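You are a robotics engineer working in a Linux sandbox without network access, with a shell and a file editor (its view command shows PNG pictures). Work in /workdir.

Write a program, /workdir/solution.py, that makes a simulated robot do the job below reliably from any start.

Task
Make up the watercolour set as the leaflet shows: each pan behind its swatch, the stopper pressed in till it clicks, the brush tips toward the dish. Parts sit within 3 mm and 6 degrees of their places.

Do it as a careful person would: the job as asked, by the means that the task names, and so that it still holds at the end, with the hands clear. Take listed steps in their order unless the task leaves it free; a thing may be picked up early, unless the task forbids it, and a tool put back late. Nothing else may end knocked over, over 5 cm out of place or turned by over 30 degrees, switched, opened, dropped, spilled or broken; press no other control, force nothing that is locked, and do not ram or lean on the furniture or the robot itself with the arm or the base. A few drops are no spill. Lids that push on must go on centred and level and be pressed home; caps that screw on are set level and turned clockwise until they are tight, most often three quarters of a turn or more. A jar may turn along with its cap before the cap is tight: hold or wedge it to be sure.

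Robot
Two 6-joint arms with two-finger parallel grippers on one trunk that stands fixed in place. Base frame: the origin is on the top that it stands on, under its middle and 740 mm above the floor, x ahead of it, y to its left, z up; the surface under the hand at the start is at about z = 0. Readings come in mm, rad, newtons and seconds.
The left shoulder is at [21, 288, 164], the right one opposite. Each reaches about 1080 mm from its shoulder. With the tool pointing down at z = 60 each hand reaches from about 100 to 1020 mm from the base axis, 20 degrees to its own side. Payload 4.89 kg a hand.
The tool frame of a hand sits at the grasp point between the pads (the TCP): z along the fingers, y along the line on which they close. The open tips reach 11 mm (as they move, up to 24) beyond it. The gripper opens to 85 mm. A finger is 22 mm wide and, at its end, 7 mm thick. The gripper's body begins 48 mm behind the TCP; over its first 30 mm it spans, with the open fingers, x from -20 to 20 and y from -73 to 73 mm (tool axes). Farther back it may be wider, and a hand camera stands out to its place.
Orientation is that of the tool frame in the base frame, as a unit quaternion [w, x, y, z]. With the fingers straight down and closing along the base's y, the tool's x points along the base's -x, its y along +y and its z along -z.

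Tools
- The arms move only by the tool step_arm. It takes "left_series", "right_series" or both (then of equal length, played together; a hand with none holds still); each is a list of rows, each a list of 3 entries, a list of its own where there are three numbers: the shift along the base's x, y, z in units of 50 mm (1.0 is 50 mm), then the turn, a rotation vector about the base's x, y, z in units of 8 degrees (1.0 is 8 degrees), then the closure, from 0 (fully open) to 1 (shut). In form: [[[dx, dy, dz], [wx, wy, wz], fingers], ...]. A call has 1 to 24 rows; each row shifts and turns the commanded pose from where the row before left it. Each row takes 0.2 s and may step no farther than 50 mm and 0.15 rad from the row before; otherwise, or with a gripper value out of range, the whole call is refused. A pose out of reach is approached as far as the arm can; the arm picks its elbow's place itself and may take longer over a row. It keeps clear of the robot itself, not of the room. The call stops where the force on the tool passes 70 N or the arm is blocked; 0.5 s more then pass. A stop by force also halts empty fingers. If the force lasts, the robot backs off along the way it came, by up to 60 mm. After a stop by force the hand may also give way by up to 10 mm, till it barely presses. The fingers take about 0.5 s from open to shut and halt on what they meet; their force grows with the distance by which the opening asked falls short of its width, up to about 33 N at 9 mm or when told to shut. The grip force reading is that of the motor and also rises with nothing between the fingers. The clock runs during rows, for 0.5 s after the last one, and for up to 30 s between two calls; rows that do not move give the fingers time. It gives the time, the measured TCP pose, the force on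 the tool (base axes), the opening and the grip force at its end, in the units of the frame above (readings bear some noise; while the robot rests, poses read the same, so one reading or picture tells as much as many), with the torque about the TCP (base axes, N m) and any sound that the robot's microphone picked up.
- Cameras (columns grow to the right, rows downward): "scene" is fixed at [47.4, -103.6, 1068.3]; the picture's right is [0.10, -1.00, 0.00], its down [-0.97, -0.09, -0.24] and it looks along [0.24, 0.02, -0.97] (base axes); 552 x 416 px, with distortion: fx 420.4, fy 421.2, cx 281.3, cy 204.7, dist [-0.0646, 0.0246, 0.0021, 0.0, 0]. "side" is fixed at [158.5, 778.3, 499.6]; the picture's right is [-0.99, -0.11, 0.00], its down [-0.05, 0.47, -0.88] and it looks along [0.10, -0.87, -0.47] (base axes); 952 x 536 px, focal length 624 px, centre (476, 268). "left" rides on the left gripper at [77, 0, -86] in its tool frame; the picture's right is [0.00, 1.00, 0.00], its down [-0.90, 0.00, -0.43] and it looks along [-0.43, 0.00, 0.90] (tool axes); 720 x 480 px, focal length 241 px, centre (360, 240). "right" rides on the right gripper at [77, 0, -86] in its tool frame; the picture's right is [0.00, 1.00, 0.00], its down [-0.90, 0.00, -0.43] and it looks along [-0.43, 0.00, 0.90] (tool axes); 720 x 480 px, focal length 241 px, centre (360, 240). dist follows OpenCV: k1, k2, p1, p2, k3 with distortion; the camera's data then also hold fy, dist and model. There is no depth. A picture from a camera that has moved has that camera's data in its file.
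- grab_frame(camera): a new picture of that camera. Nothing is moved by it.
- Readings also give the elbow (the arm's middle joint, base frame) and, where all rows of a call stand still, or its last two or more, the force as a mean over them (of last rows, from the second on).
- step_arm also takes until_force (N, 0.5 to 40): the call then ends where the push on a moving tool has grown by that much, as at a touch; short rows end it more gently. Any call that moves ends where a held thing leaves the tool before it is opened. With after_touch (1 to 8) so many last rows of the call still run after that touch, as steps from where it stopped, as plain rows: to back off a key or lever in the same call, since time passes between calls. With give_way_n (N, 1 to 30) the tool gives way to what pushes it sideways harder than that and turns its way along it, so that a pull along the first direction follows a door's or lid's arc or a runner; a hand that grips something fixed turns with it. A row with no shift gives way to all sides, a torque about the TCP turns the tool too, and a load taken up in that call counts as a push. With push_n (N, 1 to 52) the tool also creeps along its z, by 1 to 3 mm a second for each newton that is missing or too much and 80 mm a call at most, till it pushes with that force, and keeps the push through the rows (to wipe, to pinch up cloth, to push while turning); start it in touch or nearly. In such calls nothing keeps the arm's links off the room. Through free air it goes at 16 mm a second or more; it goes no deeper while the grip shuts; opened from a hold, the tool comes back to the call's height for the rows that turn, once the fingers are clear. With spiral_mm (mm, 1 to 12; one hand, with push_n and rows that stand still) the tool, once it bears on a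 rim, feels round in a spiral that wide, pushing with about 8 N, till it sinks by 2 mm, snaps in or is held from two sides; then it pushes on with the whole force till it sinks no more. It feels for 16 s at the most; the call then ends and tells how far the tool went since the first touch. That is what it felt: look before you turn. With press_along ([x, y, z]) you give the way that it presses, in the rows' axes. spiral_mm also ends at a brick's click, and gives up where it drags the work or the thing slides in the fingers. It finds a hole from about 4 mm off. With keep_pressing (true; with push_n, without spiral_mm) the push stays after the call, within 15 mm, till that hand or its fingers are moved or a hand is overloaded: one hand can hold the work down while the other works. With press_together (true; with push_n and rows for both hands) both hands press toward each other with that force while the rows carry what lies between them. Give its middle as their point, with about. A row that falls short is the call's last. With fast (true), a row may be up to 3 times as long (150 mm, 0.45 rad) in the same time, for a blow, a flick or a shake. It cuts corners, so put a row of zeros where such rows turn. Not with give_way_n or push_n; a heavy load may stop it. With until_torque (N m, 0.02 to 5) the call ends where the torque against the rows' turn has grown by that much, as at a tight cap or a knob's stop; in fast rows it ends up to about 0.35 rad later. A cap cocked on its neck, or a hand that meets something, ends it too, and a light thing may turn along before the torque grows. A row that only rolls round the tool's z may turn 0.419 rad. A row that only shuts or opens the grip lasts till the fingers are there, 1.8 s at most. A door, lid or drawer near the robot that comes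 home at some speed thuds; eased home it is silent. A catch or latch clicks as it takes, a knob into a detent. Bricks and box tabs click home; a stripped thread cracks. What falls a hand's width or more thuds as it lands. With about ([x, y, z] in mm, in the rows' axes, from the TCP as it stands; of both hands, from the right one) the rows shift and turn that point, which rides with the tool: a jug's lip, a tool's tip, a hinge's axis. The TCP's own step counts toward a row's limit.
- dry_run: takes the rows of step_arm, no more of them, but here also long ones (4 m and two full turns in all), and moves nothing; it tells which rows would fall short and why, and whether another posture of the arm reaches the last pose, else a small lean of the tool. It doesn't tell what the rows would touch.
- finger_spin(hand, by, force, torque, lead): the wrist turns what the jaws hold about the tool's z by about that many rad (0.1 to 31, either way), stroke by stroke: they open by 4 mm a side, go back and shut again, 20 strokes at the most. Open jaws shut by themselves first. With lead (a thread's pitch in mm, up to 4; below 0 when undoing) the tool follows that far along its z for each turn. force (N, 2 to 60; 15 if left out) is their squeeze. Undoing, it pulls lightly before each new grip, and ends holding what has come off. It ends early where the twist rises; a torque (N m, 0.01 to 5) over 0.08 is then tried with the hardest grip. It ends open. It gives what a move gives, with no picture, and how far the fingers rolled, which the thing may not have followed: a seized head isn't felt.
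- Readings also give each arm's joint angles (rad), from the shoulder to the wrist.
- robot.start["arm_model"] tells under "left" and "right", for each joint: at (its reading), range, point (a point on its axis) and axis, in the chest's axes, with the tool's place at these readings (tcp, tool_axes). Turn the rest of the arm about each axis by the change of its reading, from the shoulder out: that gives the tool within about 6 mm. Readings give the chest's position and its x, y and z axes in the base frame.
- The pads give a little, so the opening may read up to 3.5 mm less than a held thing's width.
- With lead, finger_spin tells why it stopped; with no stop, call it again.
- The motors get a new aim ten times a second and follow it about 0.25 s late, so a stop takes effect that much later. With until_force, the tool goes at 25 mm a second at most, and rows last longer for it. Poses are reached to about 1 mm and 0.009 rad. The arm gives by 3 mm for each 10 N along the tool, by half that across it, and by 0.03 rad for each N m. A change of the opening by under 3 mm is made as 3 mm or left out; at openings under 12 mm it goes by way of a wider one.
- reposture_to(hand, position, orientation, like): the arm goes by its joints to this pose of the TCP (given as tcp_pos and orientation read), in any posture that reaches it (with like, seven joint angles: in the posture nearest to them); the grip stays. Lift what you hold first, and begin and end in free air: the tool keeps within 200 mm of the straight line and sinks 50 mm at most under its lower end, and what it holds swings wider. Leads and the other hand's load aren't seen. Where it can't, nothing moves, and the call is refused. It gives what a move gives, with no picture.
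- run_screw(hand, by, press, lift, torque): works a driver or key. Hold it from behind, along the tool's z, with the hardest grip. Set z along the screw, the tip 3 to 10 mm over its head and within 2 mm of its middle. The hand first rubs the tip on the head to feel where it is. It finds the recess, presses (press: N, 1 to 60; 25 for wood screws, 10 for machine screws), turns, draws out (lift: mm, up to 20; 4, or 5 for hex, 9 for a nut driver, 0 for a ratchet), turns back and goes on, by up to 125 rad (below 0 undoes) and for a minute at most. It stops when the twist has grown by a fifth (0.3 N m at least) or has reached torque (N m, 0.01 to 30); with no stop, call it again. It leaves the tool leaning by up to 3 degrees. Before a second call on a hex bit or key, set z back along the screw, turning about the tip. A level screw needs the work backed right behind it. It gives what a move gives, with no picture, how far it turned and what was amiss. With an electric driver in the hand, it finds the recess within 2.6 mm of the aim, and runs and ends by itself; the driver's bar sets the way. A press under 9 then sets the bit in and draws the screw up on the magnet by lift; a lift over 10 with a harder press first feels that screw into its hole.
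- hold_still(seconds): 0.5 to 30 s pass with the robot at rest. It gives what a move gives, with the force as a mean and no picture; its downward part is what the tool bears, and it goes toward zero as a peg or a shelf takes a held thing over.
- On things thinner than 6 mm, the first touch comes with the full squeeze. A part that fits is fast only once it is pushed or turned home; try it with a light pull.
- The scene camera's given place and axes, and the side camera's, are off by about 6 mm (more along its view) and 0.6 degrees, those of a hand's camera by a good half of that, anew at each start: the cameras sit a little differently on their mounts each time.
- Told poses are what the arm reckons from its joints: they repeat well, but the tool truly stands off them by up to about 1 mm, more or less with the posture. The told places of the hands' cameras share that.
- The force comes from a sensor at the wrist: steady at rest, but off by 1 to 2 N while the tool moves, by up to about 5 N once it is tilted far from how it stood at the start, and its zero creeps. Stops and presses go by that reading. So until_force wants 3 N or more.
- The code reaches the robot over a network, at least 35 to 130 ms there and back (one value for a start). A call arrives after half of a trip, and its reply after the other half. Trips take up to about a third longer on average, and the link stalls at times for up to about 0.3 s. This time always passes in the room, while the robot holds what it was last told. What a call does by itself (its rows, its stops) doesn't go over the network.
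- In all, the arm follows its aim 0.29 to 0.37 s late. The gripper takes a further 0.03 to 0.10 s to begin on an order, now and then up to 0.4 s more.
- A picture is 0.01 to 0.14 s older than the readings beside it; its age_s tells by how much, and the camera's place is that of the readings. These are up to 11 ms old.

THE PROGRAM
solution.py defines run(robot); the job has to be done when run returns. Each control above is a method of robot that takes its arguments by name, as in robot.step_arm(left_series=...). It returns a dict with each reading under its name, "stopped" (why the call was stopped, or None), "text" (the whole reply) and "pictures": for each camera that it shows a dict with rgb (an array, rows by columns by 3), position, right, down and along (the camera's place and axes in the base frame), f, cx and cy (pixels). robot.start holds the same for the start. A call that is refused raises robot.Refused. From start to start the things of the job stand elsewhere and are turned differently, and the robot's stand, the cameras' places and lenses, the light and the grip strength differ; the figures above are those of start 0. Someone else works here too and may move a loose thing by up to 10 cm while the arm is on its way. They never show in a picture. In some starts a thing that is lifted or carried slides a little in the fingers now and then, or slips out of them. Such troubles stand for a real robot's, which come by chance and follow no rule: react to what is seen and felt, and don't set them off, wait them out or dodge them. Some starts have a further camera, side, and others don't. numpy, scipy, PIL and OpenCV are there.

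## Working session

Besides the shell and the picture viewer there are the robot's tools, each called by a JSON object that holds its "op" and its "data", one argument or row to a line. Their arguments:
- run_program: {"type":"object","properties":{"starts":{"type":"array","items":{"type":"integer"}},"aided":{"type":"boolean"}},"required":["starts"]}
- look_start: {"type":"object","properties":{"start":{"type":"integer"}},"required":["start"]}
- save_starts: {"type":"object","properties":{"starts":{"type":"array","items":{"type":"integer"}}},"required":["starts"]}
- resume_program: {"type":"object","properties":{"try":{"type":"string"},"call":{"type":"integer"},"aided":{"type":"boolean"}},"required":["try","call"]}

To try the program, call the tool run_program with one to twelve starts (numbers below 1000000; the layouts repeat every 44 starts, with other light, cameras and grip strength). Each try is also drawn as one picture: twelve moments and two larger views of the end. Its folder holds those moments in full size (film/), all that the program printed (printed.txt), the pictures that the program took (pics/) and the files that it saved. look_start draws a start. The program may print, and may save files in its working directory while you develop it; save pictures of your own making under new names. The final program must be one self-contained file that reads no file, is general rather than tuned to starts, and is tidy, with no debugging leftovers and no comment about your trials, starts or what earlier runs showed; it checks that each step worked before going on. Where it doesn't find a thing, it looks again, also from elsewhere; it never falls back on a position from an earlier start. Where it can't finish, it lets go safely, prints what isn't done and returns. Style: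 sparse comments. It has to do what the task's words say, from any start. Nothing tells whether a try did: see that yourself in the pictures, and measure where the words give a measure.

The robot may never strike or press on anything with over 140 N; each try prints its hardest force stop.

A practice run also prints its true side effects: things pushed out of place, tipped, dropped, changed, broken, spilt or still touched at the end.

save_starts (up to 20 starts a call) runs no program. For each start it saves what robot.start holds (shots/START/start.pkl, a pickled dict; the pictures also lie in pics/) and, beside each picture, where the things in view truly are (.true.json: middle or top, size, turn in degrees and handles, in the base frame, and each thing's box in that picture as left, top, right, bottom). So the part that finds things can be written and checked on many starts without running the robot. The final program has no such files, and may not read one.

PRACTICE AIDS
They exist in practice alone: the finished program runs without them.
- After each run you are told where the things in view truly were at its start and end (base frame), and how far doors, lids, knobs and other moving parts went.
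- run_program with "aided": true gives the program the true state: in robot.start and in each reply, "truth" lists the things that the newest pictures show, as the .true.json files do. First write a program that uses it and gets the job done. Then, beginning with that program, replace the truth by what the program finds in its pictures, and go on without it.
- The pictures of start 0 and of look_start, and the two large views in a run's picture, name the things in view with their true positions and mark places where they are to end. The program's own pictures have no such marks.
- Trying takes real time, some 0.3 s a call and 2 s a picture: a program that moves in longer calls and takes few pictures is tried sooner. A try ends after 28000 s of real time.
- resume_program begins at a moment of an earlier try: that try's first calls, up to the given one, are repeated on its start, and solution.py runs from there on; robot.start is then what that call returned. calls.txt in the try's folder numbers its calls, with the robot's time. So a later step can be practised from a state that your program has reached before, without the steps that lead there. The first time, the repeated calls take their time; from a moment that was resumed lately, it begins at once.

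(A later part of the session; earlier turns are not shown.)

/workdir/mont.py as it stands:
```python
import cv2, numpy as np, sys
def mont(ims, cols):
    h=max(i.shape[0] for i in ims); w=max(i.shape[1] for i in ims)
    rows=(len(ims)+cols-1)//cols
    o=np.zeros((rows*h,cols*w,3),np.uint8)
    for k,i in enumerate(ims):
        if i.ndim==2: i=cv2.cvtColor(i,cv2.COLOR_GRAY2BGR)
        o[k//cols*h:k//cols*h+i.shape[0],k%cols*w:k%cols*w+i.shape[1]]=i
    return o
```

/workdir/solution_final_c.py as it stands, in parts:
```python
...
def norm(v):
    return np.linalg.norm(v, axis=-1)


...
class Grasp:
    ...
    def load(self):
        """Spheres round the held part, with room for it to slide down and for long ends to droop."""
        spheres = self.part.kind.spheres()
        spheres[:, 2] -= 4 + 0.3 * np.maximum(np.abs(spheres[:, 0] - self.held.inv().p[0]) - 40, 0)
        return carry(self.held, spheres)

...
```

```bash
cd /workdir && cat src/f_room.py src/g_arm.py
```

```text
CRUISE = 52.0
# Room to keep where it can be had: toward the two walls, the mast, the other arm, the shoulder, the leaflet, things.
COMFORT = np.array([14, 14, 22, 28, 33, 6, 0])
# What a route keeps, best first: room to spare, room while crossing past the leaflet and over things, and room to the
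# joints' limits. No plan counts on the last, so that an arm that ends up a little off its plan still gets away.
STANDARDS = [(COMFORT, (0, 8), JOINT_MARGIN), (0, (0, 0), JOINT_MARGIN), (-3, (-3, -3), -0.02)]
# Room that is left to other people's things: the middle's x, how far it is to the left of the tray, and the size.
NEIGHBOURS = [(400, 840, (800, 600, 40)), (640, 940, (400, 600, 280))]


def block(pose, size, round_=False):
    """An upright obstacle as x, y, yaw, half sizes, corner radius and top."""
    halves = (0, 0, size[0] / 2) if round_ else (size[0] / 2, size[1] / 2, 0)
    return (*pose.p[:2], pose.yaw, *halves, pose.p[2] + size[2])


def block_gaps(spheres, blocks):
    x, y, yaw, hx, hy, radius, top = np.asarray(blocks, float).T
    dx, dy, c, s = spheres[:, :1] - x, spheres[:, 1:2] - y, np.cos(yaw), np.sin(yaw)
    side = np.hypot(np.maximum(np.abs(c * dx + s * dy) - hx, 0), np.maximum(np.abs(c * dy - s * dx) - hy, 0))
    return np.hypot(np.maximum(side - radius, 0), np.maximum(spheres[:, 2:3] - top, 0)) - spheres[:, 3:]


@dataclass(eq=False)
class Part:
    name: str
    kind: Kind
    place: Pose
    colour: np.ndarray = None
    pose: Pose = None
    placed: bool = False
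    doubted: bool = True

    @property
    def fallen(self):
        return self.kind is not self.kind.upright

    def block(self):
        solid = self.solid()
        pose = flat(*solid.mean(0)[:2], solid[:, 2].min(), self.pose.yaw)
        return block(pose, np.ptp(pose.inv()(solid), axis=0), not self.kind.period)

    def solid(self):
        return self.pose(self.kind.hull())

    def sits_right(self, pose, tray):
        off = (tray @ self.place).inv() @ pose
        turn = abs(wrap(off.yaw, self.kind.period)) if self.kind.period else 0
        return not self.fallen and norm(off.p[:2]) < 1.9 and abs(off.p[2]) < 2.5 and max(turn, off.tilt) < 0.07

    def come_to_rest(self, pose):
        """Notes how the part lies on the table once it has been let go in a pose."""
        upright = self.kind.upright
        lies = [(kind, way @ kind.frame.inv()) for kind in (upright, *upright.fallen)
                for way in upright.ways_round(pose @ self.kind.frame)]
        self.kind, pose = min(lies, key=lambda lie: round(lie[1].tilt, 2))
        self.pose = flat(*pose(self.kind.size[2] / 2 * UP)[:2], 0, pose.yaw)


class Room:
    """What is known of the table and the things on it."""

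    def __init__(self):
        self.far, self.right = FAR_WALL, RIGHT_WALL
        self.tray = self.leaflet = None
        self.stand, self.tray_doubted = [], False
        colours = 'yellow orange red pink purple blue teal green beige brown grey black'.split()
        self.parts = [Part(f'{c} pan', PAN, flat(*xy, FLOOR)) for c, xy in zip(colours, WELLS)]
        self.parts += [Part('pot', POT, flat(*POT_RECESS, FLOOR)), Part('dish', DISH, flat(*DISH_RECESS, FLOOR)),
                       Part('stopper', STOPPER, flat(*POT_RECESS, FLOOR + POT.size[2] - PLUG))]
        self.parts += [Part(f'{n} rest', REST, flat(*xy, FLOOR)) for n, xy in zip(('left', 'right'), SLOTS)]
        self.parts += [Part(f'{n} brush', BRUSH, flat(*xy, NOTCH_FLOOR)) for n, xy in zip(('back', 'front'), NOTCHES)]

    def set_tray(self, tray):
        self.tray = flat(*tray.p[:2], 0, tray.yaw)
        for part in self.parts:
            if part.placed:
                part.pose = self.tray @ part.place

    def supports(self, part):
        return [p for p in self.parts if type(p.kind.upright) is part.kind.upright.needs]

    def colour_miss(self, part, colour):
        """Above 1 where a paint is too unlike a pan's, or much more like another pan's."""
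        if part.colour is None:
            return 0.0
        gaps = colour_gap(colour, np.array([p.colour for p in self.parts if p.colour is not None]))
        return 3 * (2 * colour_gap(colour, part.colour) - gaps.min())

    def has_colour(self, part, view, pose):
        return part.fallen or self.colour_miss(part, mean_colour([view], pose(PAN.paint))) < 1

    def blocks(self, but=()):
        blocks = [block(flat(0, 0), (4000, 4000, 0))] + self.stand
        if self.tray is not None:
            blocks.append(block(self.tray, TRAY_SIZE))
            blocks += [block(flat(x, self.tray.p[1] + y), size) for x, y, size in NEIGHBOURS]
        return np.array(blocks + [p.block() for p in self.parts if p.pose is not None and p not in but])

    def on_tray(self, point, margin=0):
        return (np.abs(self.tray.inv()(point)[:2]) < np.array(TRAY_SIZE[:2]) / 2 + margin).all()

    def could_lie(self, kind, pose, others):
        """Whether a pose is neither sunk into the table, the tray or other parts, nor up in the air."""
        spheres = carry(pose, kind.spheres())
        low = (spheres[:, 2] - spheres[:, 3]).min()
        if any((block_gaps(spheres, [part.block()]) < -2.9).mean() > 0.2 for part in others):
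            return False
        if self.on_tray(pose.p, -10):
            return low > FLOOR - 4
        leans_on_something = block_gaps(spheres, self.blocks([p for p in self.parts if p.doubted])[1:]).min() < 3
        return low > -3 and (low < 3 and pose.tilt < 0.1 or kind is BRUSH or leans_on_something)

    def free_spots(self, part, count):
        """Places on the bare table where a part can wait with room all round it, the best first."""
        spots = corners(range(140, 500, 20), range(-400, 401, 20), (0,))
        spheres = np.c_[spots, np.full(len(spots), max(part.kind.size) / 2)]
        clear = np.minimum(block_gaps(spheres, self.blocks([part])[1:]).min(1), self.leaflet_gaps(spheres) - 50)
        bases = cdist(spots[:, :2], [(21, 288), (21, -288), (0, 0)]) - (290, 290, 170)
        score = np.minimum(clear, 45) + 0.3 * np.minimum(bases.min(1), 0) - 0.02 * norm(spots - self.tray.p)
        chosen = []
        for i in np.argsort(-score):
            if clear[i] > 18 and len(chosen) < count and all(norm(spots[i] - p.p) > 70 for p in chosen):
                chosen.append(Pose(spots[i], self.tray.R))
        return chosen

    def add_stand(self, brush):
        self.stand += [block(brush.at_height(0) @ flat(x, 0), size)
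                       for x, size in ((-20, (98, 46, 8)), (-53, (13, 46, 26)), (9, (13, 46, 26)))]

    def leaflet_gaps(self, spheres):
        """Before the leaflet is found, all the table's far part counts as leaflet."""
        leaflet, width = (flat(360, 0), 2000) if self.leaflet is None else (self.leaflet, LEAFLET_WIDTH)
        x, y, z = leaflet.inv()(spheres[:, :3]).T
        face = np.maximum((z - 6) * math.cos(LEAFLET_SLOPE) - x * math.sin(LEAFLET_SLOPE), -x)
        outside = np.maximum([face, np.abs(y) - width / 2, z - LEAFLET_HEIGHT], 0)
        return np.hypot(np.maximum(outside[0], outside[2]), outside[1]) - spheres[:, 3]


class Space:
    """The free room of one arm, at one or several openings of its fingers, with the other arm standing still."""

    def __init__(self, room, arm, others, openings, but=(), load=np.zeros((0, 4))):
        self.room, self.arm, self.others, self.blocks = room, arm, others, room.blocks(but)
        self.hand = np.concatenate([*map(hand_spheres, np.unique(openings)), load])

    def spare(self, q, pose, things=8.0):
        """The room to spare, beyond a margin, toward each sort of obstacle."""
        links, hand = self.arm.chain.links(q), carry(pose, self.hand)
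        moving, tip, forearm = np.r_[links[5:], hand], np.r_[links[Chain.WRIST], hand], links[Chain.FOREARM]
        x, y, _, r = moving.T
        gaps = ((y - r).min() - self.room.right, self.room.far - (x + r).max(),
                gap(moving, MAST), gap(moving, self.others), gap(tip, links[Chain.SHOULDER]),
                self.room.leaflet_gaps(np.r_[forearm, hand]).min(),
                block_gaps(np.r_[forearm + (0, 0, 0, 22), hand], self.blocks).min())
        return np.subtract(gaps, (8, 8, 4, 12, 12, things + 2, things))

    def fits(self, pose, things=8.0):
        q = self.arm.chain.inverse(pose)
        return -99.0 if q is None else self.spare(q, pose, things).min()

    def leg(self, a, b, least):
        """Poses from a to b, each a pair of joint angles and pose, by even joint motion at an even height."""
        (qa, pa), (qb, pb) = a, b
        n = max(1, math.ceil(max(norm(pb.p - pa.p) / 22, np.abs(qb - qa).max() / 0.07)))
        straight = norm(pb.p - pa.p) < 130 and norm(rotvec(pb.R @ pa.R.T)) < 0.02
        poses = [None] * n
        for i in sorted(range(n), key=lambda i: (i + 1) % 5):
            t = (i + 1) / n
            q, p = qa + t * (qb - qa), pa.p + t * (pb.p - pa.p)
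            poses[i] = Pose(p, pb.R) if straight or t == 1 else self.arm.chain.forward(q)[0].at_height(p[2])
            if (self.spare(q, poses[i]) < least).any():
                return None
        return poses[(n - 1) % 2::2]

    def shaft(self, end, floor, least, margin):
        """The stops straight above and below an end of a route, from the cruising height up, as far as it is free."""
        pose, stops = end[1], []
        first = max(pose.p[2], floor)
        for heights in ([*np.arange(pose.p[2] + 20, first, 20), *(first + np.r_[0, 12, 30, 55, 85:400:45])],
                        np.arange(pose.p[2] - 45, floor, -45)):
            for z in heights:
                q = end[0] if z == pose.p[2] else self.arm.chain.inverse(pose.at_height(z), margin)
                if q is None or (self.spare(q, pose.at_height(z)) < least).any():
                    break
                if z >= floor:
                    stops.append((abs(z - pose.p[2]), (q, pose.at_height(z))))
        return stops

    def crossings(self, shafts, floor):
        """The stops of ways between two shafts: first the direct ones, shortest first, then some with a detour."""
        chain, rng = self.arm.chain, np.random.default_rng(0)
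        pairs = sorted(itertools.product(*shafts), key=lambda pair: np.sort([stop[0] for stop in pair]) @ (1, 2))
        pairs = [(a, b) for (_, a), (_, b) in pairs]
        yield from pairs
        for k in range(120 if pairs else 0):
            a, b = pairs[rng.integers(len(pairs))]
            q = (a[0] + b[0]) / 2
            middle = chain.forward(q)[0].shifted((100 + k) * rng.uniform(-1, 1, 3))
            detour = chain.inverse(middle.at_height(max(floor, middle.p[2])))
            if detour is not None:
                detour[5] = q[5]
                yield a, (detour, chain.forward(detour)[0]), b

    def routes(self, start, goal, q=None, planning=True, each=3):
        """Lists of legs that lead from start to goal: up as far as needed, across, and down."""
        chain = self.arm.chain
        floor = CRUISE + max((self.hand[:, 3] - self.hand[:, :3] @ pose.R[2]).max() for pose in (start, goal))
        for wanted, crossing, margin in STANDARDS[:-1] if planning else STANDARDS:
            ends = [(chain.inverse(start, margin) if q is None else q, start), (chain.inverse(goal, margin), goal)]
            if any(end[0] is None for end in ends) or self.spare(*ends[1], 0).min() < -1:
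                continue
            least, found = np.minimum(np.minimum(self.spare(*ends[0]), self.spare(*ends[1])) - 2, wanted), 0
            across = np.r_[least[:-2], np.maximum(least[-2:], crossing)]
            for stops in self.crossings([self.shaft(end, floor, least, margin) for end in ends], floor):
                legs = [self.leg(a, b, across) for a, b in zip(stops, stops[1:])]
                if None not in legs:
                    rise = [[stops[0][1]]] if norm(stops[0][1].p - start.p) > 0.1 else []
                    yield rise + legs + ([[goal]] if norm(stops[-1][1].p - goal.p) > 0.1 else [])
                    found += 1
                    if found == each:
                        break
FULL_OPENING, PAD_GIVE = 85.2, 2.5


class Trouble(Exception):
    """A step did not come out as planned."""


class Lost(Trouble):
    """A thing was sought everywhere and not found."""


class Knocked(Exception):
    """An arm keeps running into something, so that going on would do harm."""


class Arm:
    """One arm: its readings, the pose that it was last told, and its camera."""

    def __init__(self, robot, hand):
        start = robot.start
        self.robot, self.hand, self.side = robot, hand, 1 if hand == 'left' else -1
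        self.chain = Chain(start['arm_model'][hand], start['chest position'], start['chest axes'])
        self.mount, self.gain, self.deeper = np.zeros(6), None, 0.0
        self.parked, self.clicked, self.knocks = None, False, 0
        self.read(start)
        self.aim, self.asked = self.pose, min(self.opening, FULL_OPENING)
        self.parks = [self.chain.point[0] * (1, 1, 0) + (r * math.cos(a), -self.side * r * math.sin(a), z)
                      for a, r, z in ((0.32, 390, 430), (1.66, 385, 620), (-0.8, 400, 430))]
        self.parks = [Pose(p, pointing_down(-self.side * a)) for p, a in zip(self.parks, (0, 1.3, -1.1))]

    def read(self, reply):
        w, x, y, z = reply[self.hand + '_orientation']
        self.pose = Pose(reply[self.hand + '_tcp_pos'], Rotation.from_quat([x, y, z, w]).as_matrix())
        self.q = np.array(reply[self.hand + '_joint angles'])[self.chain.keep]
        self.opening, self.clock = reply[self.hand + '_opening'], reply['t']
        self.clicked |= any(word in str(reply.get('heard')) for word in ('snap', 'click'))

    def body(self, pose=None):
        q = self.q if pose is None else self.chain.inverse(pose)
        return np.r_[self.chain.links(q), carry(pose or self.pose, hand_spheres(FULL_OPENING))]

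    def openings_to(self, opening):
        """The openings that the fingers pass through on their way to one; the tips reach farther as they shut."""
        return np.linspace(self.opening, self.opening if opening is None else opening, 3)

    def row(self, shift, turn):
        closure = float(np.clip(1 - self.asked / FULL_OPENING, 0, 1))
        return [(shift / 50).tolist(), (np.degrees(turn) / 8).tolist(), closure]

    def rows(self, poses, step, hold):
        rows = []
        for a, b in zip((self.aim, *poses), poses):
            shift, turn = b.p - a.p, rotvec(b.R @ a.R.T)
            n = max(1, math.ceil(max(norm(shift) / step, norm(turn) / 0.148)))
            rows += [self.row(shift / n, turn / n)] * n
        return rows + [self.row(np.zeros(3), np.zeros(3))] * hold

    def can_follow(self, legs):
        """Asks the robot whether the arm would get through these legs without falling short."""
        every = next(k for k in itertools.count(1) if sum(math.ceil(len(leg) / k) for leg in legs) <= 24)
        poses = [self.aim] + [pose for leg in legs for pose in leg[(len(leg) - 1) % every::every]]
        rows = [self.row(b.p - a.p, rotvec(b.R @ a.R.T)) for a, b in zip(poses, poses[1:])]
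        try:
            reply = self.robot.dry_run(**{self.hand + '_series': rows})
        except self.robot.Refused:
            return False
        dbg(*(['dry', reply['text'][:110]] if 'short' in reply['text'] else []))
        return not any('fall short' in key for key in reply)

    def move(self, *poses, opening=None, step=49, hold=0, **options):
        """Runs through the poses and returns why it stopped, if it did."""
        self.asked = self.asked if opening is None else opening
        self.parked = None
        rows = self.rows(poses, step, hold)
        for i in range(0, len(rows), 24):
            try:
                reply = self.robot.step_arm(**{self.hand + '_series': rows[i:i + 24]}, **options)
            except self.robot.Refused as refusal:
                raise Trouble(f'a move was refused: {refusal}') from refusal
            self.read(reply)
            why = reply['stopped'] or next((key for key in reply if 'out of reach' in key), None)
            if why:
                self.aim = self.pose
                return why
        if poses:
            self.aim = poses[-1].shifted(0.3 * (self.pose.p - poses[-1].p))
        return None

    def reach(self, *poses, **options):
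        """A move that has to arrive."""
        stopped = self.move(*poses, **options)
        if stopped:
            self.knocks += 'limit' in stopped or ('blocked' in stopped and 'near' not in stopped)
            raise Knocked(stopped) if self.knocks > 1 else Trouble(stopped)

    def rise_over_leaflet(self):
        if self.pose.p[2] < LEAFLET_HEIGHT + 70:
            self.reach(self.pose.at_height(LEAFLET_HEIGHT + 70), step=30)

    def settle(self, pose, within, tries=3):
        """Goes to a pose close by and takes out what the joints leave over."""
        self.reach(pose, step=15)
        for _ in range(tries - 1):
            miss = pose.p - self.pose.p
            if norm(miss * (1, 1, 0.4)) < within:
                break
            self.reach(Pose(self.aim.p + 0.6 * miss, pose.R))

    def picture(self, links, leaflet):
        picture = self.robot.grab_frame(camera=self.hand)['pictures'][self.hand]
        view = View(picture, self.hand, self.mount, self.opening + PAD_GIVE * (self.asked == 0), links, self.gain,
                    leaflet)
        self.gain = view.gain
        return view

    def correct_mount(self, rise):
        """Where a near picture shows the tray too high, the camera sits farther along its view than was thought."""
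        self.mount = self.mount + [0, 0, 0.6 * np.clip(rise, -1, 1), 0, 0, 0]


def camera_pose(at, yaw, lean):
    """The tool pose that puts the hand's camera at a point."""
    R = pointing_down(yaw, lean)
    return Pose(at - R @ CAMERA_AT, R)


def heading(tool):
    return math.atan2(-tool.R[0, 1], tool.R[1, 1])


def backed_off(tool, distance):
    return tool.shifted(-distance * tool.R[:, 2])
```

```bash
cd /workdir && cat src/i_job.py; cat xdbg.py; ls *.py
```

```text
LOOK_FROM, HOVER = 42.0, 16.0
TRIES, MOVES, TIME_ALLOWED = 12, 6, 2700


@dataclass
class Grasp:
    part: Part
    arm: Arm
    park: int
    turn: float
    lean: float
    opening: float
    held: Pose
    goal: Pose = None
    bias: Pose = None

    @property
    def key(self):
        return self.arm.hand, round(math.degrees(self.turn)), round(math.degrees(self.lean))

    @property
    def width(self):
        return self.part.kind.width(self.turn)

    @property
    def holds(self):
        return abs(self.arm.opening + 0.7 - self.width) < 3.3

    def load(self):
        """Spheres round the held part, with room for it to slide down and for long ends to droop."""
        spheres = self.part.kind.spheres()
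        spheres[:, 2] -= 4 + 0.3 * np.maximum(np.abs(spheres[:, 0] - self.held.inv().p[0]) - 40, 0)
        return carry(self.held, spheres)

    def over(self, goal):
        """Where the tool waits before it sets the part down in a pose."""
        tool = goal @ self.held.inv()
        spheres = carry(tool, self.load())
        return tool.shifted(max(HOVER, 3 - (spheres[:, 2] - spheres[:, 3]).min()) * UP)


class Odds:
    """Where a hole may truly be, about the place that the pictures give for it; x is toward the camera's view."""
    OFFSETS = corners(np.linspace(-2, 2, 17), np.linspace(-2, 2, 17), (0,))
    ENTERS = cdist(OFFSETS, OFFSETS, 'chebyshev') < 0.55

    def __init__(self):
        self.odds = (1 + norm(self.OFFSETS / (0.9, 0.5, 1)) ** 2) ** -2

    def missed(self, at):
        self.odds[np.abs(self.OFFSETS - at)[:, :2].max(1) < 0.6] *= 0.15

    def best(self):
        return self.OFFSETS[(self.ENTERS @ self.odds).argmax()]


def lifted(tool):
    return backed_off(tool, 24).shifted(3 * UP)


class Planner(Body):
    """Chooses the hand and the grip for a part."""

    def grips(self, part, batch, banned):
        """The ways to grip a part where it lies, best first."""
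        kind, options = part.kind, []
        for arm in self.arms:
            parks, spaces = self.usable_parks(arm), {}
            for turn, (lean, offset) in itertools.product(kind.turns, batch):
                hold = kind.hold(turn, lean, offset)
                tool = part.pose @ hold
                stops = [(arm.chain.inverse(p), p) for p in (tool, backed_off(tool, LOOK_FROM))]
                if any(q is None for q, _ in stops) or not kind.landings(part.pose, turn, lean):
                    continue
                for (park, others), slack in itertools.product(parks, (13, 7)):
                    opening = kind.width(turn) + slack
                    if (park, opening) not in spaces:
                        spaces[park, opening] = Space(self.room, arm, others, opening, [part])
                    spare = np.min([spaces[park, opening].spare(q, p, 1) for q, p in stops], 0)
                    grasp = Grasp(part, arm, park, turn, lean, opening, hold.inv())
                    if spare.min() > 0 and grasp.key not in banned:
                        cost = (0.4 * (arm is not self.active) + 0.5 * (park != parks[0][0]) + (park > 0)
                                + 0.15 * (13 - slack) - 0.2 * min(spare[-1], 5) + 0.06 * max(COMFORT - spare)
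                                + 3 * abs(lean) + 0.3 * abs(stops[0][0][5]) + norm(tool.p - arm.chain.point[0]) / 500
                                + (kind.period and abs(math.sin(turn - kind.turns[0]))))
                        options.append((cost, grasp, others))
                        break
        return [option[1:] for option in sorted(options, key=lambda o: o[0])]

    def deliveries(self, grasp, others, goals, start):
        """The poses at the goals to which a grip can bring its part, each with the way there from start."""
        room, arm, part, hold = self.room, grasp.arm, grasp.part, grasp.held.inv()
        space = Space(room, arm, others, grasp.width + 6, [part])
        loaded = Space(room, arm, others, grasp.width, [part], grasp.load())
        roll = arm.chain.inverse(start)
        for goal in goals if roll is not None else ():
            options = []
            for pose in part.kind.landings(goal, grasp.turn, grasp.lean):
                tool = pose @ hold
                q = arm.chain.inverse(tool)
                spare = np.full(1, -1) if q is None else space.spare(q, tool, 0.2)
                if spare.min() > 0 and space.fits(backed_off(tool, LOOK_FROM), 0.2) > 0:
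                    off = max(norm(tool(CAMERA_AT)[:2] - room.tray((-25, 20, 0))[:2]), 60)
                    options.append((0.2 * abs(q[5] - roll[5]) + off / 60 + 0.06 * max(COMFORT - spare), pose))
            for _, pose in sorted(options, key=lambda o: o[0])[:2]:
                for legs in itertools.islice(loaded.routes(start, grasp.over(pose)), 1):
                    yield pose, legs + [[pose @ hold]]

    def plan(self, part, goals, banned):
        """A grip that also lets the part be carried to one of the goals and be let go there."""
        for batch in part.kind.styles:
            tried = Counter()
            for grasp, others in self.grips(part, batch, banned):
                arm, tool = grasp.arm, part.pose @ grasp.held.inv()
                tried[arm, grasp.lean] += 1
                if tried[arm, grasp.lean] > 4:
                    continue
                for grasp.goal, carry_legs in self.deliveries(grasp, others, goals, lifted(tool)):
                    try:
                        self.use(arm, grasp.park)
                    except Trouble:
                        break
                    space = Space(self.room, arm, others, arm.openings_to(grasp.opening))
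                    for legs in itertools.islice(space.routes(arm.pose, backed_off(tool, LOOK_FROM), arm.q), 1):
                        if arm.can_follow(legs + [[tool], [lifted(tool)]] + carry_legs):
                            return grasp
        return None


class Job(Planner):
    """Picks each part up and sets it into its place."""
    holding = None

    def look_before_grip(self, part, view):
        """The part's exact pose, provided that it still lies where it was seen."""
        kind, was = part.kind, part.pose
        fit = kind.fit([view], was, part.colour, reaches=(6, 3, 2))
        rivals = [kind.fit([view], pose, part.colour)
                  for pose in kind.spot([view], window_round(was.p, max(kind.size) + 20), was.p[2], 2)]
        dbg('pre', part.name, fit.support, fit.count, fit.pose.p - was.p)
        if (fit.support < 0.55 or not self.room.has_colour(part, view, fit.pose) or norm(fit.pose.p - was.p) > 5
                or any(r.support > fit.support and 4 < norm(r.pose.p - fit.pose.p) < 18 for r in rivals)):
            raise Trouble(f'the {part.name} is not where it was')
        return fit.pose if kind.period else Pose(fit.pose.p, was.R)

    def take(self, grasp):
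        arm, part, hold = grasp.arm, grasp.part, grasp.held.inv()
        self.travel(arm, backed_off(part.pose @ hold, LOOK_FROM), grasp.opening)
        view = self.look(arm)
        part.pose = self.look_before_grip(part, view)
        tool = (part.pose @ hold).shifted(arm.pose.p - view.tool.p - arm.deeper * UP)
        arm.reach(backed_off(tool, 24), step=25)
        stopped = arm.move(tool, step=5, until_force=6)
        if stopped and norm(arm.pose.p - tool.p) > 1.8:
            dbg('met', arm.pose.p - tool.p, arm.force)
            raise Trouble(f'the fingers did not get down to the {part.name}: {stopped}')
        arm.settle(tool, 0.8, 2)
        arm.move(opening=0, hold=3)
        dbg('grip', arm.opening, arm.force, 'at', arm.pose.p - tool.p)
        # Fingers that stand too high climb onto the part as they shut, and lift the hand.
        if arm.pose.p[2] > tool.p[2] + 1.3 and not arm.deeper:
            arm.deeper = 1.6
            raise Trouble(f'the fingers rode up on the {part.name}')
        if not grasp.holds:
            raise Trouble(f'the fingers missed the {part.name}')
        view = self.look(arm)
        leeway = ON_TABLE if part.pose.tilt < 0.01 else part.kind.leeway / 4
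        fit = part.kind.fit([view], part.pose, part.colour, leeway, axes=part.pose.R)
        if fit.support < 0.4:
            raise Trouble(f'the {part.name} does not sit well in the fingers')
        part.pose = fit.pose
        grasp.held, grasp.bias = view.tool.inv() @ fit.pose, flat(0, 0)
        grasp.bias = self.in_hand(view, grasp).pose.inv() @ fit.pose
        dbg('held', fit.support, grasp.held.p, 'bias', grasp.bias.p, np.degrees(rotvec(grasp.bias.R)))

    @staticmethod
    def in_hand(view, grasp):
        """The held part in a picture. It can slide down between the pads, and swing about the line between them."""
        kind, colour = grasp.part.kind, grasp.part.colour
        start, axes = view.tool @ grasp.held @ grasp.bias.inv(), rz(heading(view.tool))
        best, pivot = None, start(kind.grip)
        for sway, swing, slide in [(kind.sway, 0, 0), *itertools.product((0.03,), (0, 0.15, -0.15), (0, 4, 8, 12))]:
            turn, leeway = rot(swing * axes[:, 1]), (0.03, 0.3, 4, 0.003, sway, 0.01 if kind.period else 1e-4)
            guess = Pose(pivot + turn @ (start.p - pivot) - slide * UP, turn @ start.R)
            fit = kind.fit([view], guess, colour, leeway, (5, 3, 2), axes)
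            if best is None or fit.support > best.support + 0.06:
                best = fit
            if best.support > 0.8:
                break
        best.pose = best.pose @ grasp.bias
        return best

    @staticmethod
    def check_held(grasp):
        if not grasp.holds:
            raise Trouble(f'the {grasp.part.name} slipped out of the fingers')

    def lift(self, grasp):
        tool, self.holding = grasp.arm.aim, grasp
        grasp.arm.reach(tool.shifted(3 * UP), lifted(tool), step=12)
        self.check_held(grasp)

    def carry_over(self, grasp):
        self.travel(grasp.arm, grasp.over(grasp.goal), step=36, but=[grasp.part], load=grasp.load())
        self.check_held(grasp)

    def ease_in(self, grasp, seat):
        """Whether a few light pushes get the held part in; one that catches on an edge slides on with each."""
        arm, entry = grasp.arm, grasp.part.kind.entry
        floor = arm.aim.p[2] - entry - 4.5
        for _ in range(3):
            arm.move(arm.aim.at_height(floor), step=2, until_force=7)
            dbg('zres', _, arm.pose.p[2] - seat.p[2])
            self.check_held(grasp)
            if arm.pose.p[2] - seat.p[2] < entry - 3.2:
                return True
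        return False

    def put(self, grasp, place):
        """Sets the held part into its place, given in the tray's frame."""
        arm, part, kind, odds = grasp.arm, grasp.part, grasp.part.kind, Odds()
        for attempt in range(12):
            view = self.look(arm)
            fit = self.in_hand(view, grasp)
            if fit.support < 0.45:
                raise Trouble(f'the {part.name} has turned in the fingers')
            goal = self.see_tray(view, self.room.tray(place.p), [fit.pose(kind.hull())]) @ place
            goal = goal @ flat(0, 0, 0, 0 if kind.period else (goal.inv() @ fit.pose).yaw)
            dbg('  hand', fit.support, 'slid', (grasp.held.inv() @ view.tool.inv() @ fit.pose).p, np.degrees(rotvec((grasp.held.inv() @ view.tool.inv() @ fit.pose).R)), 'rel', (goal.inv() @ fit.pose).p, np.degrees(rotvec((goal.inv() @ fit.pose).R)))
            axes = rz(heading(arm.pose))
            if attempt:
                odds.missed((fit.pose.p - goal.p) @ axes)
            seat = goal.shifted(axes @ odds.best()) @ fit.pose.inv() @ arm.pose
            above = seat.shifted((kind.entry + 2) * UP)
            if attempt:
                arm.reach(arm.aim.at_height(above.p[2]))
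            arm.settle(above, 0.35)
            if self.ease_in(grasp, seat):
                dbg('  down', attempt, 'aim', odds.best()[:2], 'end', (arm.pose.p - seat.p) @ axes, arm.force @ axes, arm.moment @ axes)
                part.pose = self.room.tray @ place
                return
            dbg('  down', attempt, 'aim', odds.best()[:2], 'end', (arm.pose.p - seat.p) @ axes, arm.force @ axes, arm.moment @ axes)
        raise Trouble(f'the {part.name} does not go into its place')

    def let_go(self, grasp):
        arm, self.holding = grasp.arm, None
        arm.move(opening=grasp.width + 6, hold=3)
        arm.reach(backed_off(arm.aim, 14), backed_off(arm.aim, LOOK_FROM), step=14, hold=1)

    def set_down(self, grasp):
        """Lowers the held part until it stands on what is below it."""
        arm = grasp.arm
        height = (arm.pose @ grasp.held)(grasp.part.kind.hull())[:, 2].min()
        arm.move(arm.aim.shifted(-(height + 3) * UP), step=4, until_force=7)
        self.check_held(grasp)
        grasp.part.come_to_rest(arm.pose @ grasp.held)
        self.let_go(grasp)

    def put_aside(self, grasp):
        arm = grasp.arm
        arm.move(arm.pose.shifted(12 * UP), step=6)
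        spots = self.room.free_spots(grasp.part, 6)
        for grasp.goal, _ in self.deliveries(grasp, self.other(arm).body(), spots, arm.pose):
            with suppress(Trouble):
                self.carry_over(grasp)
                break
            self.check_held(grasp)
        self.set_down(grasp)

    def free_hand(self):
        """After a trouble: sets down what is still held, and draws the open hand back."""
        arm, grasp = self.active, self.holding
        if grasp is not None:
            with suppress(Trouble):
                self.check_held(grasp)
                self.put_aside(grasp)
            if self.holding is not None:
                grasp.part.pose, self.holding = flat(*arm.pose.p[:2]), None
        with suppress(Trouble):
            if arm.asked == 0:
                arm.move(opening=min(FULL_OPENING, arm.opening + 8), hold=3)
            if arm.pose.p[2] < 70:
                arm.move(backed_off(arm.pose, 30), step=15)

    def press_home(self, part):
        """Presses on the stopper's top with shut fingers until it clicks."""
        arm, top = self.active, part.pose((part.kind.size[2] + tip_reach(0)) * UP)
        space = Space(self.room, arm, self.other(arm).body(), 0)
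        tools = [Pose(top, pointing_down(heading(arm.pose) + turn)) for turn in (0, 1, -1, 2, -2, 3)]
        tool = next((t for t in tools if space.fits(t.shifted(3 * UP), 0) > 0), None)
        if tool is None:
            raise Trouble('the stopper cannot be pressed from here')
        self.travel(arm, tool.shifted(16 * UP), 0)
        arm.move(hold=2)
        for force in (24, 38):
            arm.settle(tool.shifted(6 * UP), 0.6, 2)
            arm.move(tool.shifted(-18 * UP), step=1.5, until_force=force)
            dbg('press', arm.pose.p - tool.p, arm.force, arm.clicked)
            if arm.clicked:
                break
        arm.reach(tool.shifted(8 * UP), tool.shifted(30 * UP), step=12)
        arm.move(opening=50, hold=3)
        if not any(a.clicked for a in self.arms):
            raise Trouble('the stopper did not click')

    def seen_in_place(self, part, view, tray, least=0.5):
        guess = (tray @ part.place).shifted((part.kind is STOPPER and not part.placed) * 1.4 * UP)
        fit = part.kind.fit([view], guess, part.colour)
        dbg('seated', part.name, fit.support, fit.count, (guess.inv() @ fit.pose).p, np.degrees((guess.inv() @ fit.pose).yaw))
        return (fit.support > least and fit.count > 15 and part.sits_right(fit.pose, tray)
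                and self.room.has_colour(part, view, fit.pose))

    def fetch(self, part, banned):
        """Brings a part to its place, or first to a spot on the table, to be righted or gripped anew."""
        grasp = None if part.fallen else self.plan(part, [self.room.tray @ part.place], banned)
        direct = grasp is not None
        grasp = grasp or self.plan(part, self.room.free_spots(part, 3), banned)
        if grasp is None:
            banned.clear()
            raise Trouble(f'there is no way to grip the {part.name}')
        dbg('plan', part.name, grasp.key, grasp.park, grasp.opening, grasp.arm.clock, direct)
        place = self.room.tray.inv() @ grasp.goal
        banned.add(grasp.key)
        self.take(grasp)
        self.lift(grasp)
        banned.clear()
        self.carry_over(grasp)
        if not direct:
            self.set_down(grasp)
            part.doubted = not part.fallen
            return
        self.put(grasp, place)
        self.let_go(grasp)
        view = self.look(grasp.arm)
        tray = self.see_tray(view, part.pose.p, [part.solid()])
        grasp.arm.correct_mount(tray(place.p)[2] - place.p[2])
        if not self.seen_in_place(part, view, tray):
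            raise Trouble(f'the {part.name} does not sit in its place')
        part.pose = self.room.tray @ part.place

    @property
    def late(self):
        return max(arm.clock for arm in self.arms) > TIME_ALLOWED

    def attend(self, part):
        """Keeps at one part until it is in its place or the tries are spent."""
        room, banned, fetched = self.room, set(), 0
        for _ in range(TRIES):
            try:
                if room.tray_doubted:
                    self.locate_tray()
                if part.doubted:
                    was = part.pose
                    self.search(part)
                    if was is not None and norm(part.pose.p - was.p) > 8:
                        banned.clear()
                if not part.sits_right(part.pose, room.tray):
                    if fetched == MOVES:
                        return
                    self.fetch(part, banned)
                    fetched += 1
                if part.sits_right(part.pose, room.tray):
                    if part.kind is STOPPER:
                        self.press_home(part)
                    part.placed = True
                    return
            except Trouble as trouble:
                print(f'{part.name}: {trouble}')
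                self.free_hand()
                part.doubted = True
                if isinstance(trouble, Lost) or self.late:
                    return

    def inspect(self):
        """Looks the tray over. A part that another one rests on is vouched for by that one."""
        room, views, seen = self.room, [], set()
        for _ in range(3):
            for view in self.look_at(room.tray((0, 0, TRAY_TOP)), 210, views):
                views.append(view)
                tray = self.see_tray(view, room.tray.p)
                for part in reversed(room.parts):
                    if part.placed and part not in seen and self.seen_in_place(part, view, tray, 0.35):
                        seen |= {part, *room.supports(part)}
            if all(part in seen for part in room.parts if part.placed):
                return
        for part in room.parts:
            if part.placed and part not in seen:
                print(f'The {part.name} is not seen in its place')
                part.placed, part.doubted = False, True

    def make_up(self):
        room = self.room
        for arm in self.arms:
            arm.rise_over_leaflet()
        self.survey()
        for _ in range(3):
            for part in room.parts:
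                if not part.placed and all(p.placed for p in room.supports(part)) and not self.late:
                    self.attend(part)
            try:
                if room.tray_doubted:
                    self.locate_tray()
                self.inspect()
            except Trouble as trouble:
                print(f'Looking the set over: {trouble}')
                continue
            if all(part.placed for part in room.parts):
                return

    def withdraw(self):
        self.free_hand()
        for arm in (self.active, self.other(self.active)):
            with suppress(Trouble):
                self.park(arm)


def run(robot):
    job = Job(robot)
    try:
        job.make_up()
    except Exception as trouble:
        print(f'Stopped: {trouble}')
    with suppress(Knocked):
        job.withdraw()
    missing = [part.name for part in job.room.parts if not part.placed]
    print(f'Not done: {", ".join(missing)}.' if missing else 'The set is made up.')
import pickle as _pk
np.set_printoptions(suppress=True,linewidth=200,precision=2)
_N=[0,0]
def dbg(*a):
    if a: print(*[round(float(x),2) if isinstance(x,(float,np.floating)) else x for x in a])
def _picture(self,links,leaflet):
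    picture=self.robot.grab_frame(camera=self.hand)['pictures'][self.hand]
    op=self.opening+PAD_GIVE*(self.asked==0)
    view=View(picture,self.hand,self.mount,op,links,self.gain,leaflet)
    p=dict(picture); p['rgb']=cv2.imencode('.png',p['rgb'],[cv2.IMWRITE_PNG_COMPRESSION,1])[1]
    _pk.dump((p,self.hand,self.mount,op,links.astype(np.float32),self.gain,None if leaflet is None else (leaflet.p,leaflet.R)),open(f'v{_N[0]:03d}.pkl','wb'))
    print(f'[v{_N[0]}]',end=' '); _N[0]+=1
    self.gain=view.gain
    return view
Arm.picture=_picture
def _P(p): return None if p is None else (p.p,p.R)
def _snap(J):
    r=J.room
    _pk.dump(dict(start={k:v for k,v in J.arms[0].robot.start.items() if k!='pictures'},tray=_P(r.tray),leaflet=_P(r.leaflet),far=r.far,right=r.right,stand=r.stand,
      parts=[(_P(p.pose),p.placed,p.colour) for p in r.parts],lies=[([p.kind.upright]+p.kind.upright.fallen).index(p.kind) for p in r.parts],arms=[(a.q,_P(a.pose),a.opening,a.parked,a.mount,a.gain) for a in J.arms],active=J.arms.index(J.active)),open(f's{_N[1]:03d}.pkl','wb'))
    print(f'[s{_N[1]}]',end=' '); _N[1]+=1
_plan=Job.plan
def _plan2(self,*a,**k):
    _snap(self); return _plan(self,*a,**k)
Job.plan=_plan2
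_read=Arm.read
def _read2(self,reply):
    _read(self,reply); self.force=np.array(reply[self.hand+'_contact_force']); self.moment=np.array(reply[self.hand+'_moment'])
    for k in reply:
        if 'sound' in k or 'hear' in k: print('SOUND',k,reply[k])
    if reply['stopped'] and 'as much as was asked' not in reply['stopped']: print('STOP',reply['t'],self.pose.p,reply['stopped'][:200])
Arm.read=_read2
_run=run
def run(robot):
    try: _run(robot)
    finally: print('\n'+' '*2600+'\nend')
build.py
dev.py
ed.py
endsheet.py
exp1.py
exp2.py
exp3.py
exp3b.py
explib.py
geo.py
mont.py
off.py
old_view.py
rp.py
show.py
solution.py
solution_final_a.py
solution_final_b.py
solution_final_c.py
st.py
t1.py
t2.py
t3.py
t4.py
t5.py
t6.py
t7.py
t8.py
t9.py
t_ba.py
t_col.py
t_dim.py
t_leaf.py
t_mask.py
t_mast.py
u1.py
u10.py
u11.py
u12.py
u13.py
u14.py
u15.py
u16.py
u17.py
u18.py
u19.py
u2.py
u20.py
u21.py
u22.py
u23.py
u24.py
u25.py
u26.py
u27.py
u28.py
u29.py
u3.py
u30.py
u31.py
u32.py
u33.py
u34.py
u35.py
u36.py
u37.py
u38.py
u39.py
u4.py
u40.py
u41.py
u42.py
u43.py
u44.py
u45.py
u46.py
u47.py
u48.py
u49.py
u5.py
u50.py
u51.py
u52.py
u53.py
u54.py
u55.py
u56.py
u57.py
u58.py
u59.py
u6.py
u60.py
u61.py
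u62.py
u63.py
u7.py
u8.py
u9.py
x1.py
x2.py
x3.py
x4.py
x5.py
x6.py
x7.py
xdbg.py
xdrop.py
xput.py
```

```bash
cd /workdir && cat off.py explib.py 2>/dev/null | head -120; cat runs/042_start30035/pics/008_left.json; cat > w1.py <<'E'
import json,glob,cv2,numpy as np,sys
d=sys.argv[1]; P=np.array(eval(sys.argv[2]),float)
tiles=[]
for f in sorted(glob.glob(d+'/pics/*_left.json')+glob.glob(d+'/pics/*_right.json')):
    j=json.load(open(f)); C=np.array(j['position']); R=np.array([j['right'],j['down'],j['along']])
    q=R@(P-C)
    if q[2]<20: continue
    u,v=q[0]/q[2]*j['f']+j['cx'],q[1]/q[2]*j['f']+j['cy']
    if not(30<u<690 and 30<v<450) or np.linalg.norm(q)>420: continue
    im=cv2.imread(f[:-4]+'png')
    t=cv2.resize(cv2.getRectSubPix(im,(60,60),(u,v)),(240,240),interpolation=cv2.INTER_CUBIC)
    cv2.putText(t,f.split('/')[-1][:-5]+' %d'%np.linalg.norm(q),(2,14),0,0.5,(0,0,255),1)
    print(f.split('/')[-1],int(np.linalg.norm(q)),im[int(v),int(u)][::-1])
    tiles.append(t)
tiles=tiles[:24]
while len(tiles)%6: tiles.append(np.zeros((240,240,3),np.uint8))
cv2.imwrite('v/a.png',np.vstack([np.hstack(tiles[i:i+6]) for i in range(0,len(tiles),6)]))
E
python w1.py runs/042_start30035 "(348,267,15)" | head -40
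```

```text
import sys; sys.path.insert(0,'src')
from old_view import *
import pickle
from mont import mont
np.set_printoptions(suppress=True,linewidth=200,precision=2)
def L(f): return pickle.load(open(f,'rb'))
def rectify(v,o,ex,ey,w,h,res):
    gx,gy=np.meshgrid(np.arange(0,w,res),np.arange(0,h,res))
    P=np.asarray(o,float)+gx[...,None]*np.asarray(ex,float)+gy[...,None]*np.asarray(ey,float)
    return cv2.remap(v.img,v.project(P).astype(np.float32),None,cv2.INTER_CUBIC)
def save(f,im): cv2.imwrite(f,np.clip(im,0,255).astype(np.uint8)[...,::-1] if im.ndim==3 else np.clip(im,0,255).astype(np.uint8))
import numpy as np, cv2, pickle, time
from scipy.spatial.transform import Rotation as Rot
np.set_printoptions(suppress=True,linewidth=200,precision=2)
DOWN=Rot.from_quat([0,1,0,0])
def ori(yaw=0,pitch=0):
    # pitch>0: fingers lean toward the tool's -x
    return Rot.from_euler('z',yaw,degrees=True)*Rot.from_euler('y',-pitch,degrees=True)*DOWN
class Bot:
    def __init__(s,robot):
        s.r=robot; s.st=robot.start; s.grip={'left':0.,'right':0.}; s.n=0; s.shots=[]
    def pose(s,h):
        q=s.st[h+'_orientation']; return np.array(s.st[h+'_tcp_pos'],float),Rot.from_quat([q[1],q[2],q[3],q[0]])
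    def call(s,**k):
        t=time.time(); s.st=s.r.step_arm(**k)
        if s.st['stopped']: print('STOP',s.st['stopped'])
        return s.st
    def move(s,h,p=None,R=None,g=None,step=40,hold=0,**k):
        p0,R0=s.pose(h)
        p=p0 if p is None else np.array(p,float); R=R0 if R is None else R
        if g is not None: s.grip[h]=g
        d=p-p0; w=(R*R0.inv()).as_rotvec()
        n=max(1,int(np.ceil(max(np.linalg.norm(d)/step,np.linalg.norm(w)/0.14))))
        rows=[[list(d/n/50),list(np.degrees(w)/n/8),s.grip[h]] for _ in range(n)]+[[[0,0,0],[0,0,0],s.grip[h]]]*hold
        for i in range(0,len(rows),24): s.call(**{h+'_series':rows[i:i+24]},**k)
        p1,R1=s.pose(h)
        if np.linalg.norm(p1-p)>2.5: print(h,'to',p,'err',p1-p,np.degrees((R1*R.inv()).as_rotvec()),'t',s.st['t'],'pics',list(s.st.get('pictures',{})),'F',s.st[h+'_contact_force'],'open',s.st[h+'_opening'],s.st[h+'_grip_force'])
        return s.st
    def cam_to(s,h,c,yaw=0,pitch=0,**k):
        R=ori(yaw,pitch); return s.move(h,np.array(c,float)-R.apply([77,0,-86]),R,**k)
    def shot(s,h,name):
        r=s.r.grab_frame(camera=h); p=dict(r['pictures'][h]); p['reading']={k:v for k,v in r.items() if k!='pictures'}
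        pickle.dump(p,open(name+'.pkl','wb')); return p
{"position": [289.8, 298.7, 310.2], "right": [-0.0038, 1.0, 0.0011], "down": [0.9999, 0.0038, 0.012], "along": [0.0119, 0.0012, -0.9999], "f": 241.3, "cx": 360.0, "cy": 240.0, "age_s": 0.04}008_left.json 302 [253 226 232]
011_left.json 292 [253 223 230]
015_left.json 357 [254 195 201]
018_left.json 390 [254 202 206]
022_left.json 403 [44 25 20]
044_right.json 416 [255 232 241]
051_right.json 403 [41 36 30]
057_right.json 309 [24 19 14]
076_right.json 377 [43 36 30]
090_right.json 416 [255 232 241]
097_right.json 402 [45 40 32]
103_left.json 302 [255 220 228]
106_left.json 293 [255 208 214]
110_left.json 358 [251 211 219]
113_left.json 390 [254 228 233]
116_left.json 403 [59 29 26]
154_left.json 164 [254 195 203]
160_left.json 128 [255 204 212]
178_left.json 302 [255 230 236]
181_left.json 292 [255 223 230]
184_left.json 357 [254 216 223]
188_left.json 390 [255 235 239]
191_left.json 403 [48 36 31]
209_right.json 415 [255 234 244]
216_right.json 402 [41 36 29]
230_right.json 306 [47 35 28]
233_right.json 238 [254 214 225]
237_right.json 281 [254 214 224]
254_right.json 332 [255 233 243]
257_right.json 303 [255 211 221]
261_right.json 315 [69 58 54]
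273_right.json 242 [255 212 222]
278_right.json 335 [96 86 77]
298_left.json 369 [255 211 217]
330_right.json 277 [39 36 29]
335_right.json 258 [88 52 54]
372_left.json 369 [40 32 23]
377_left.json 232 [254 217 224]
382_left.json 208 [40 36 27]
402_left.json 143 [255 189 195]
```

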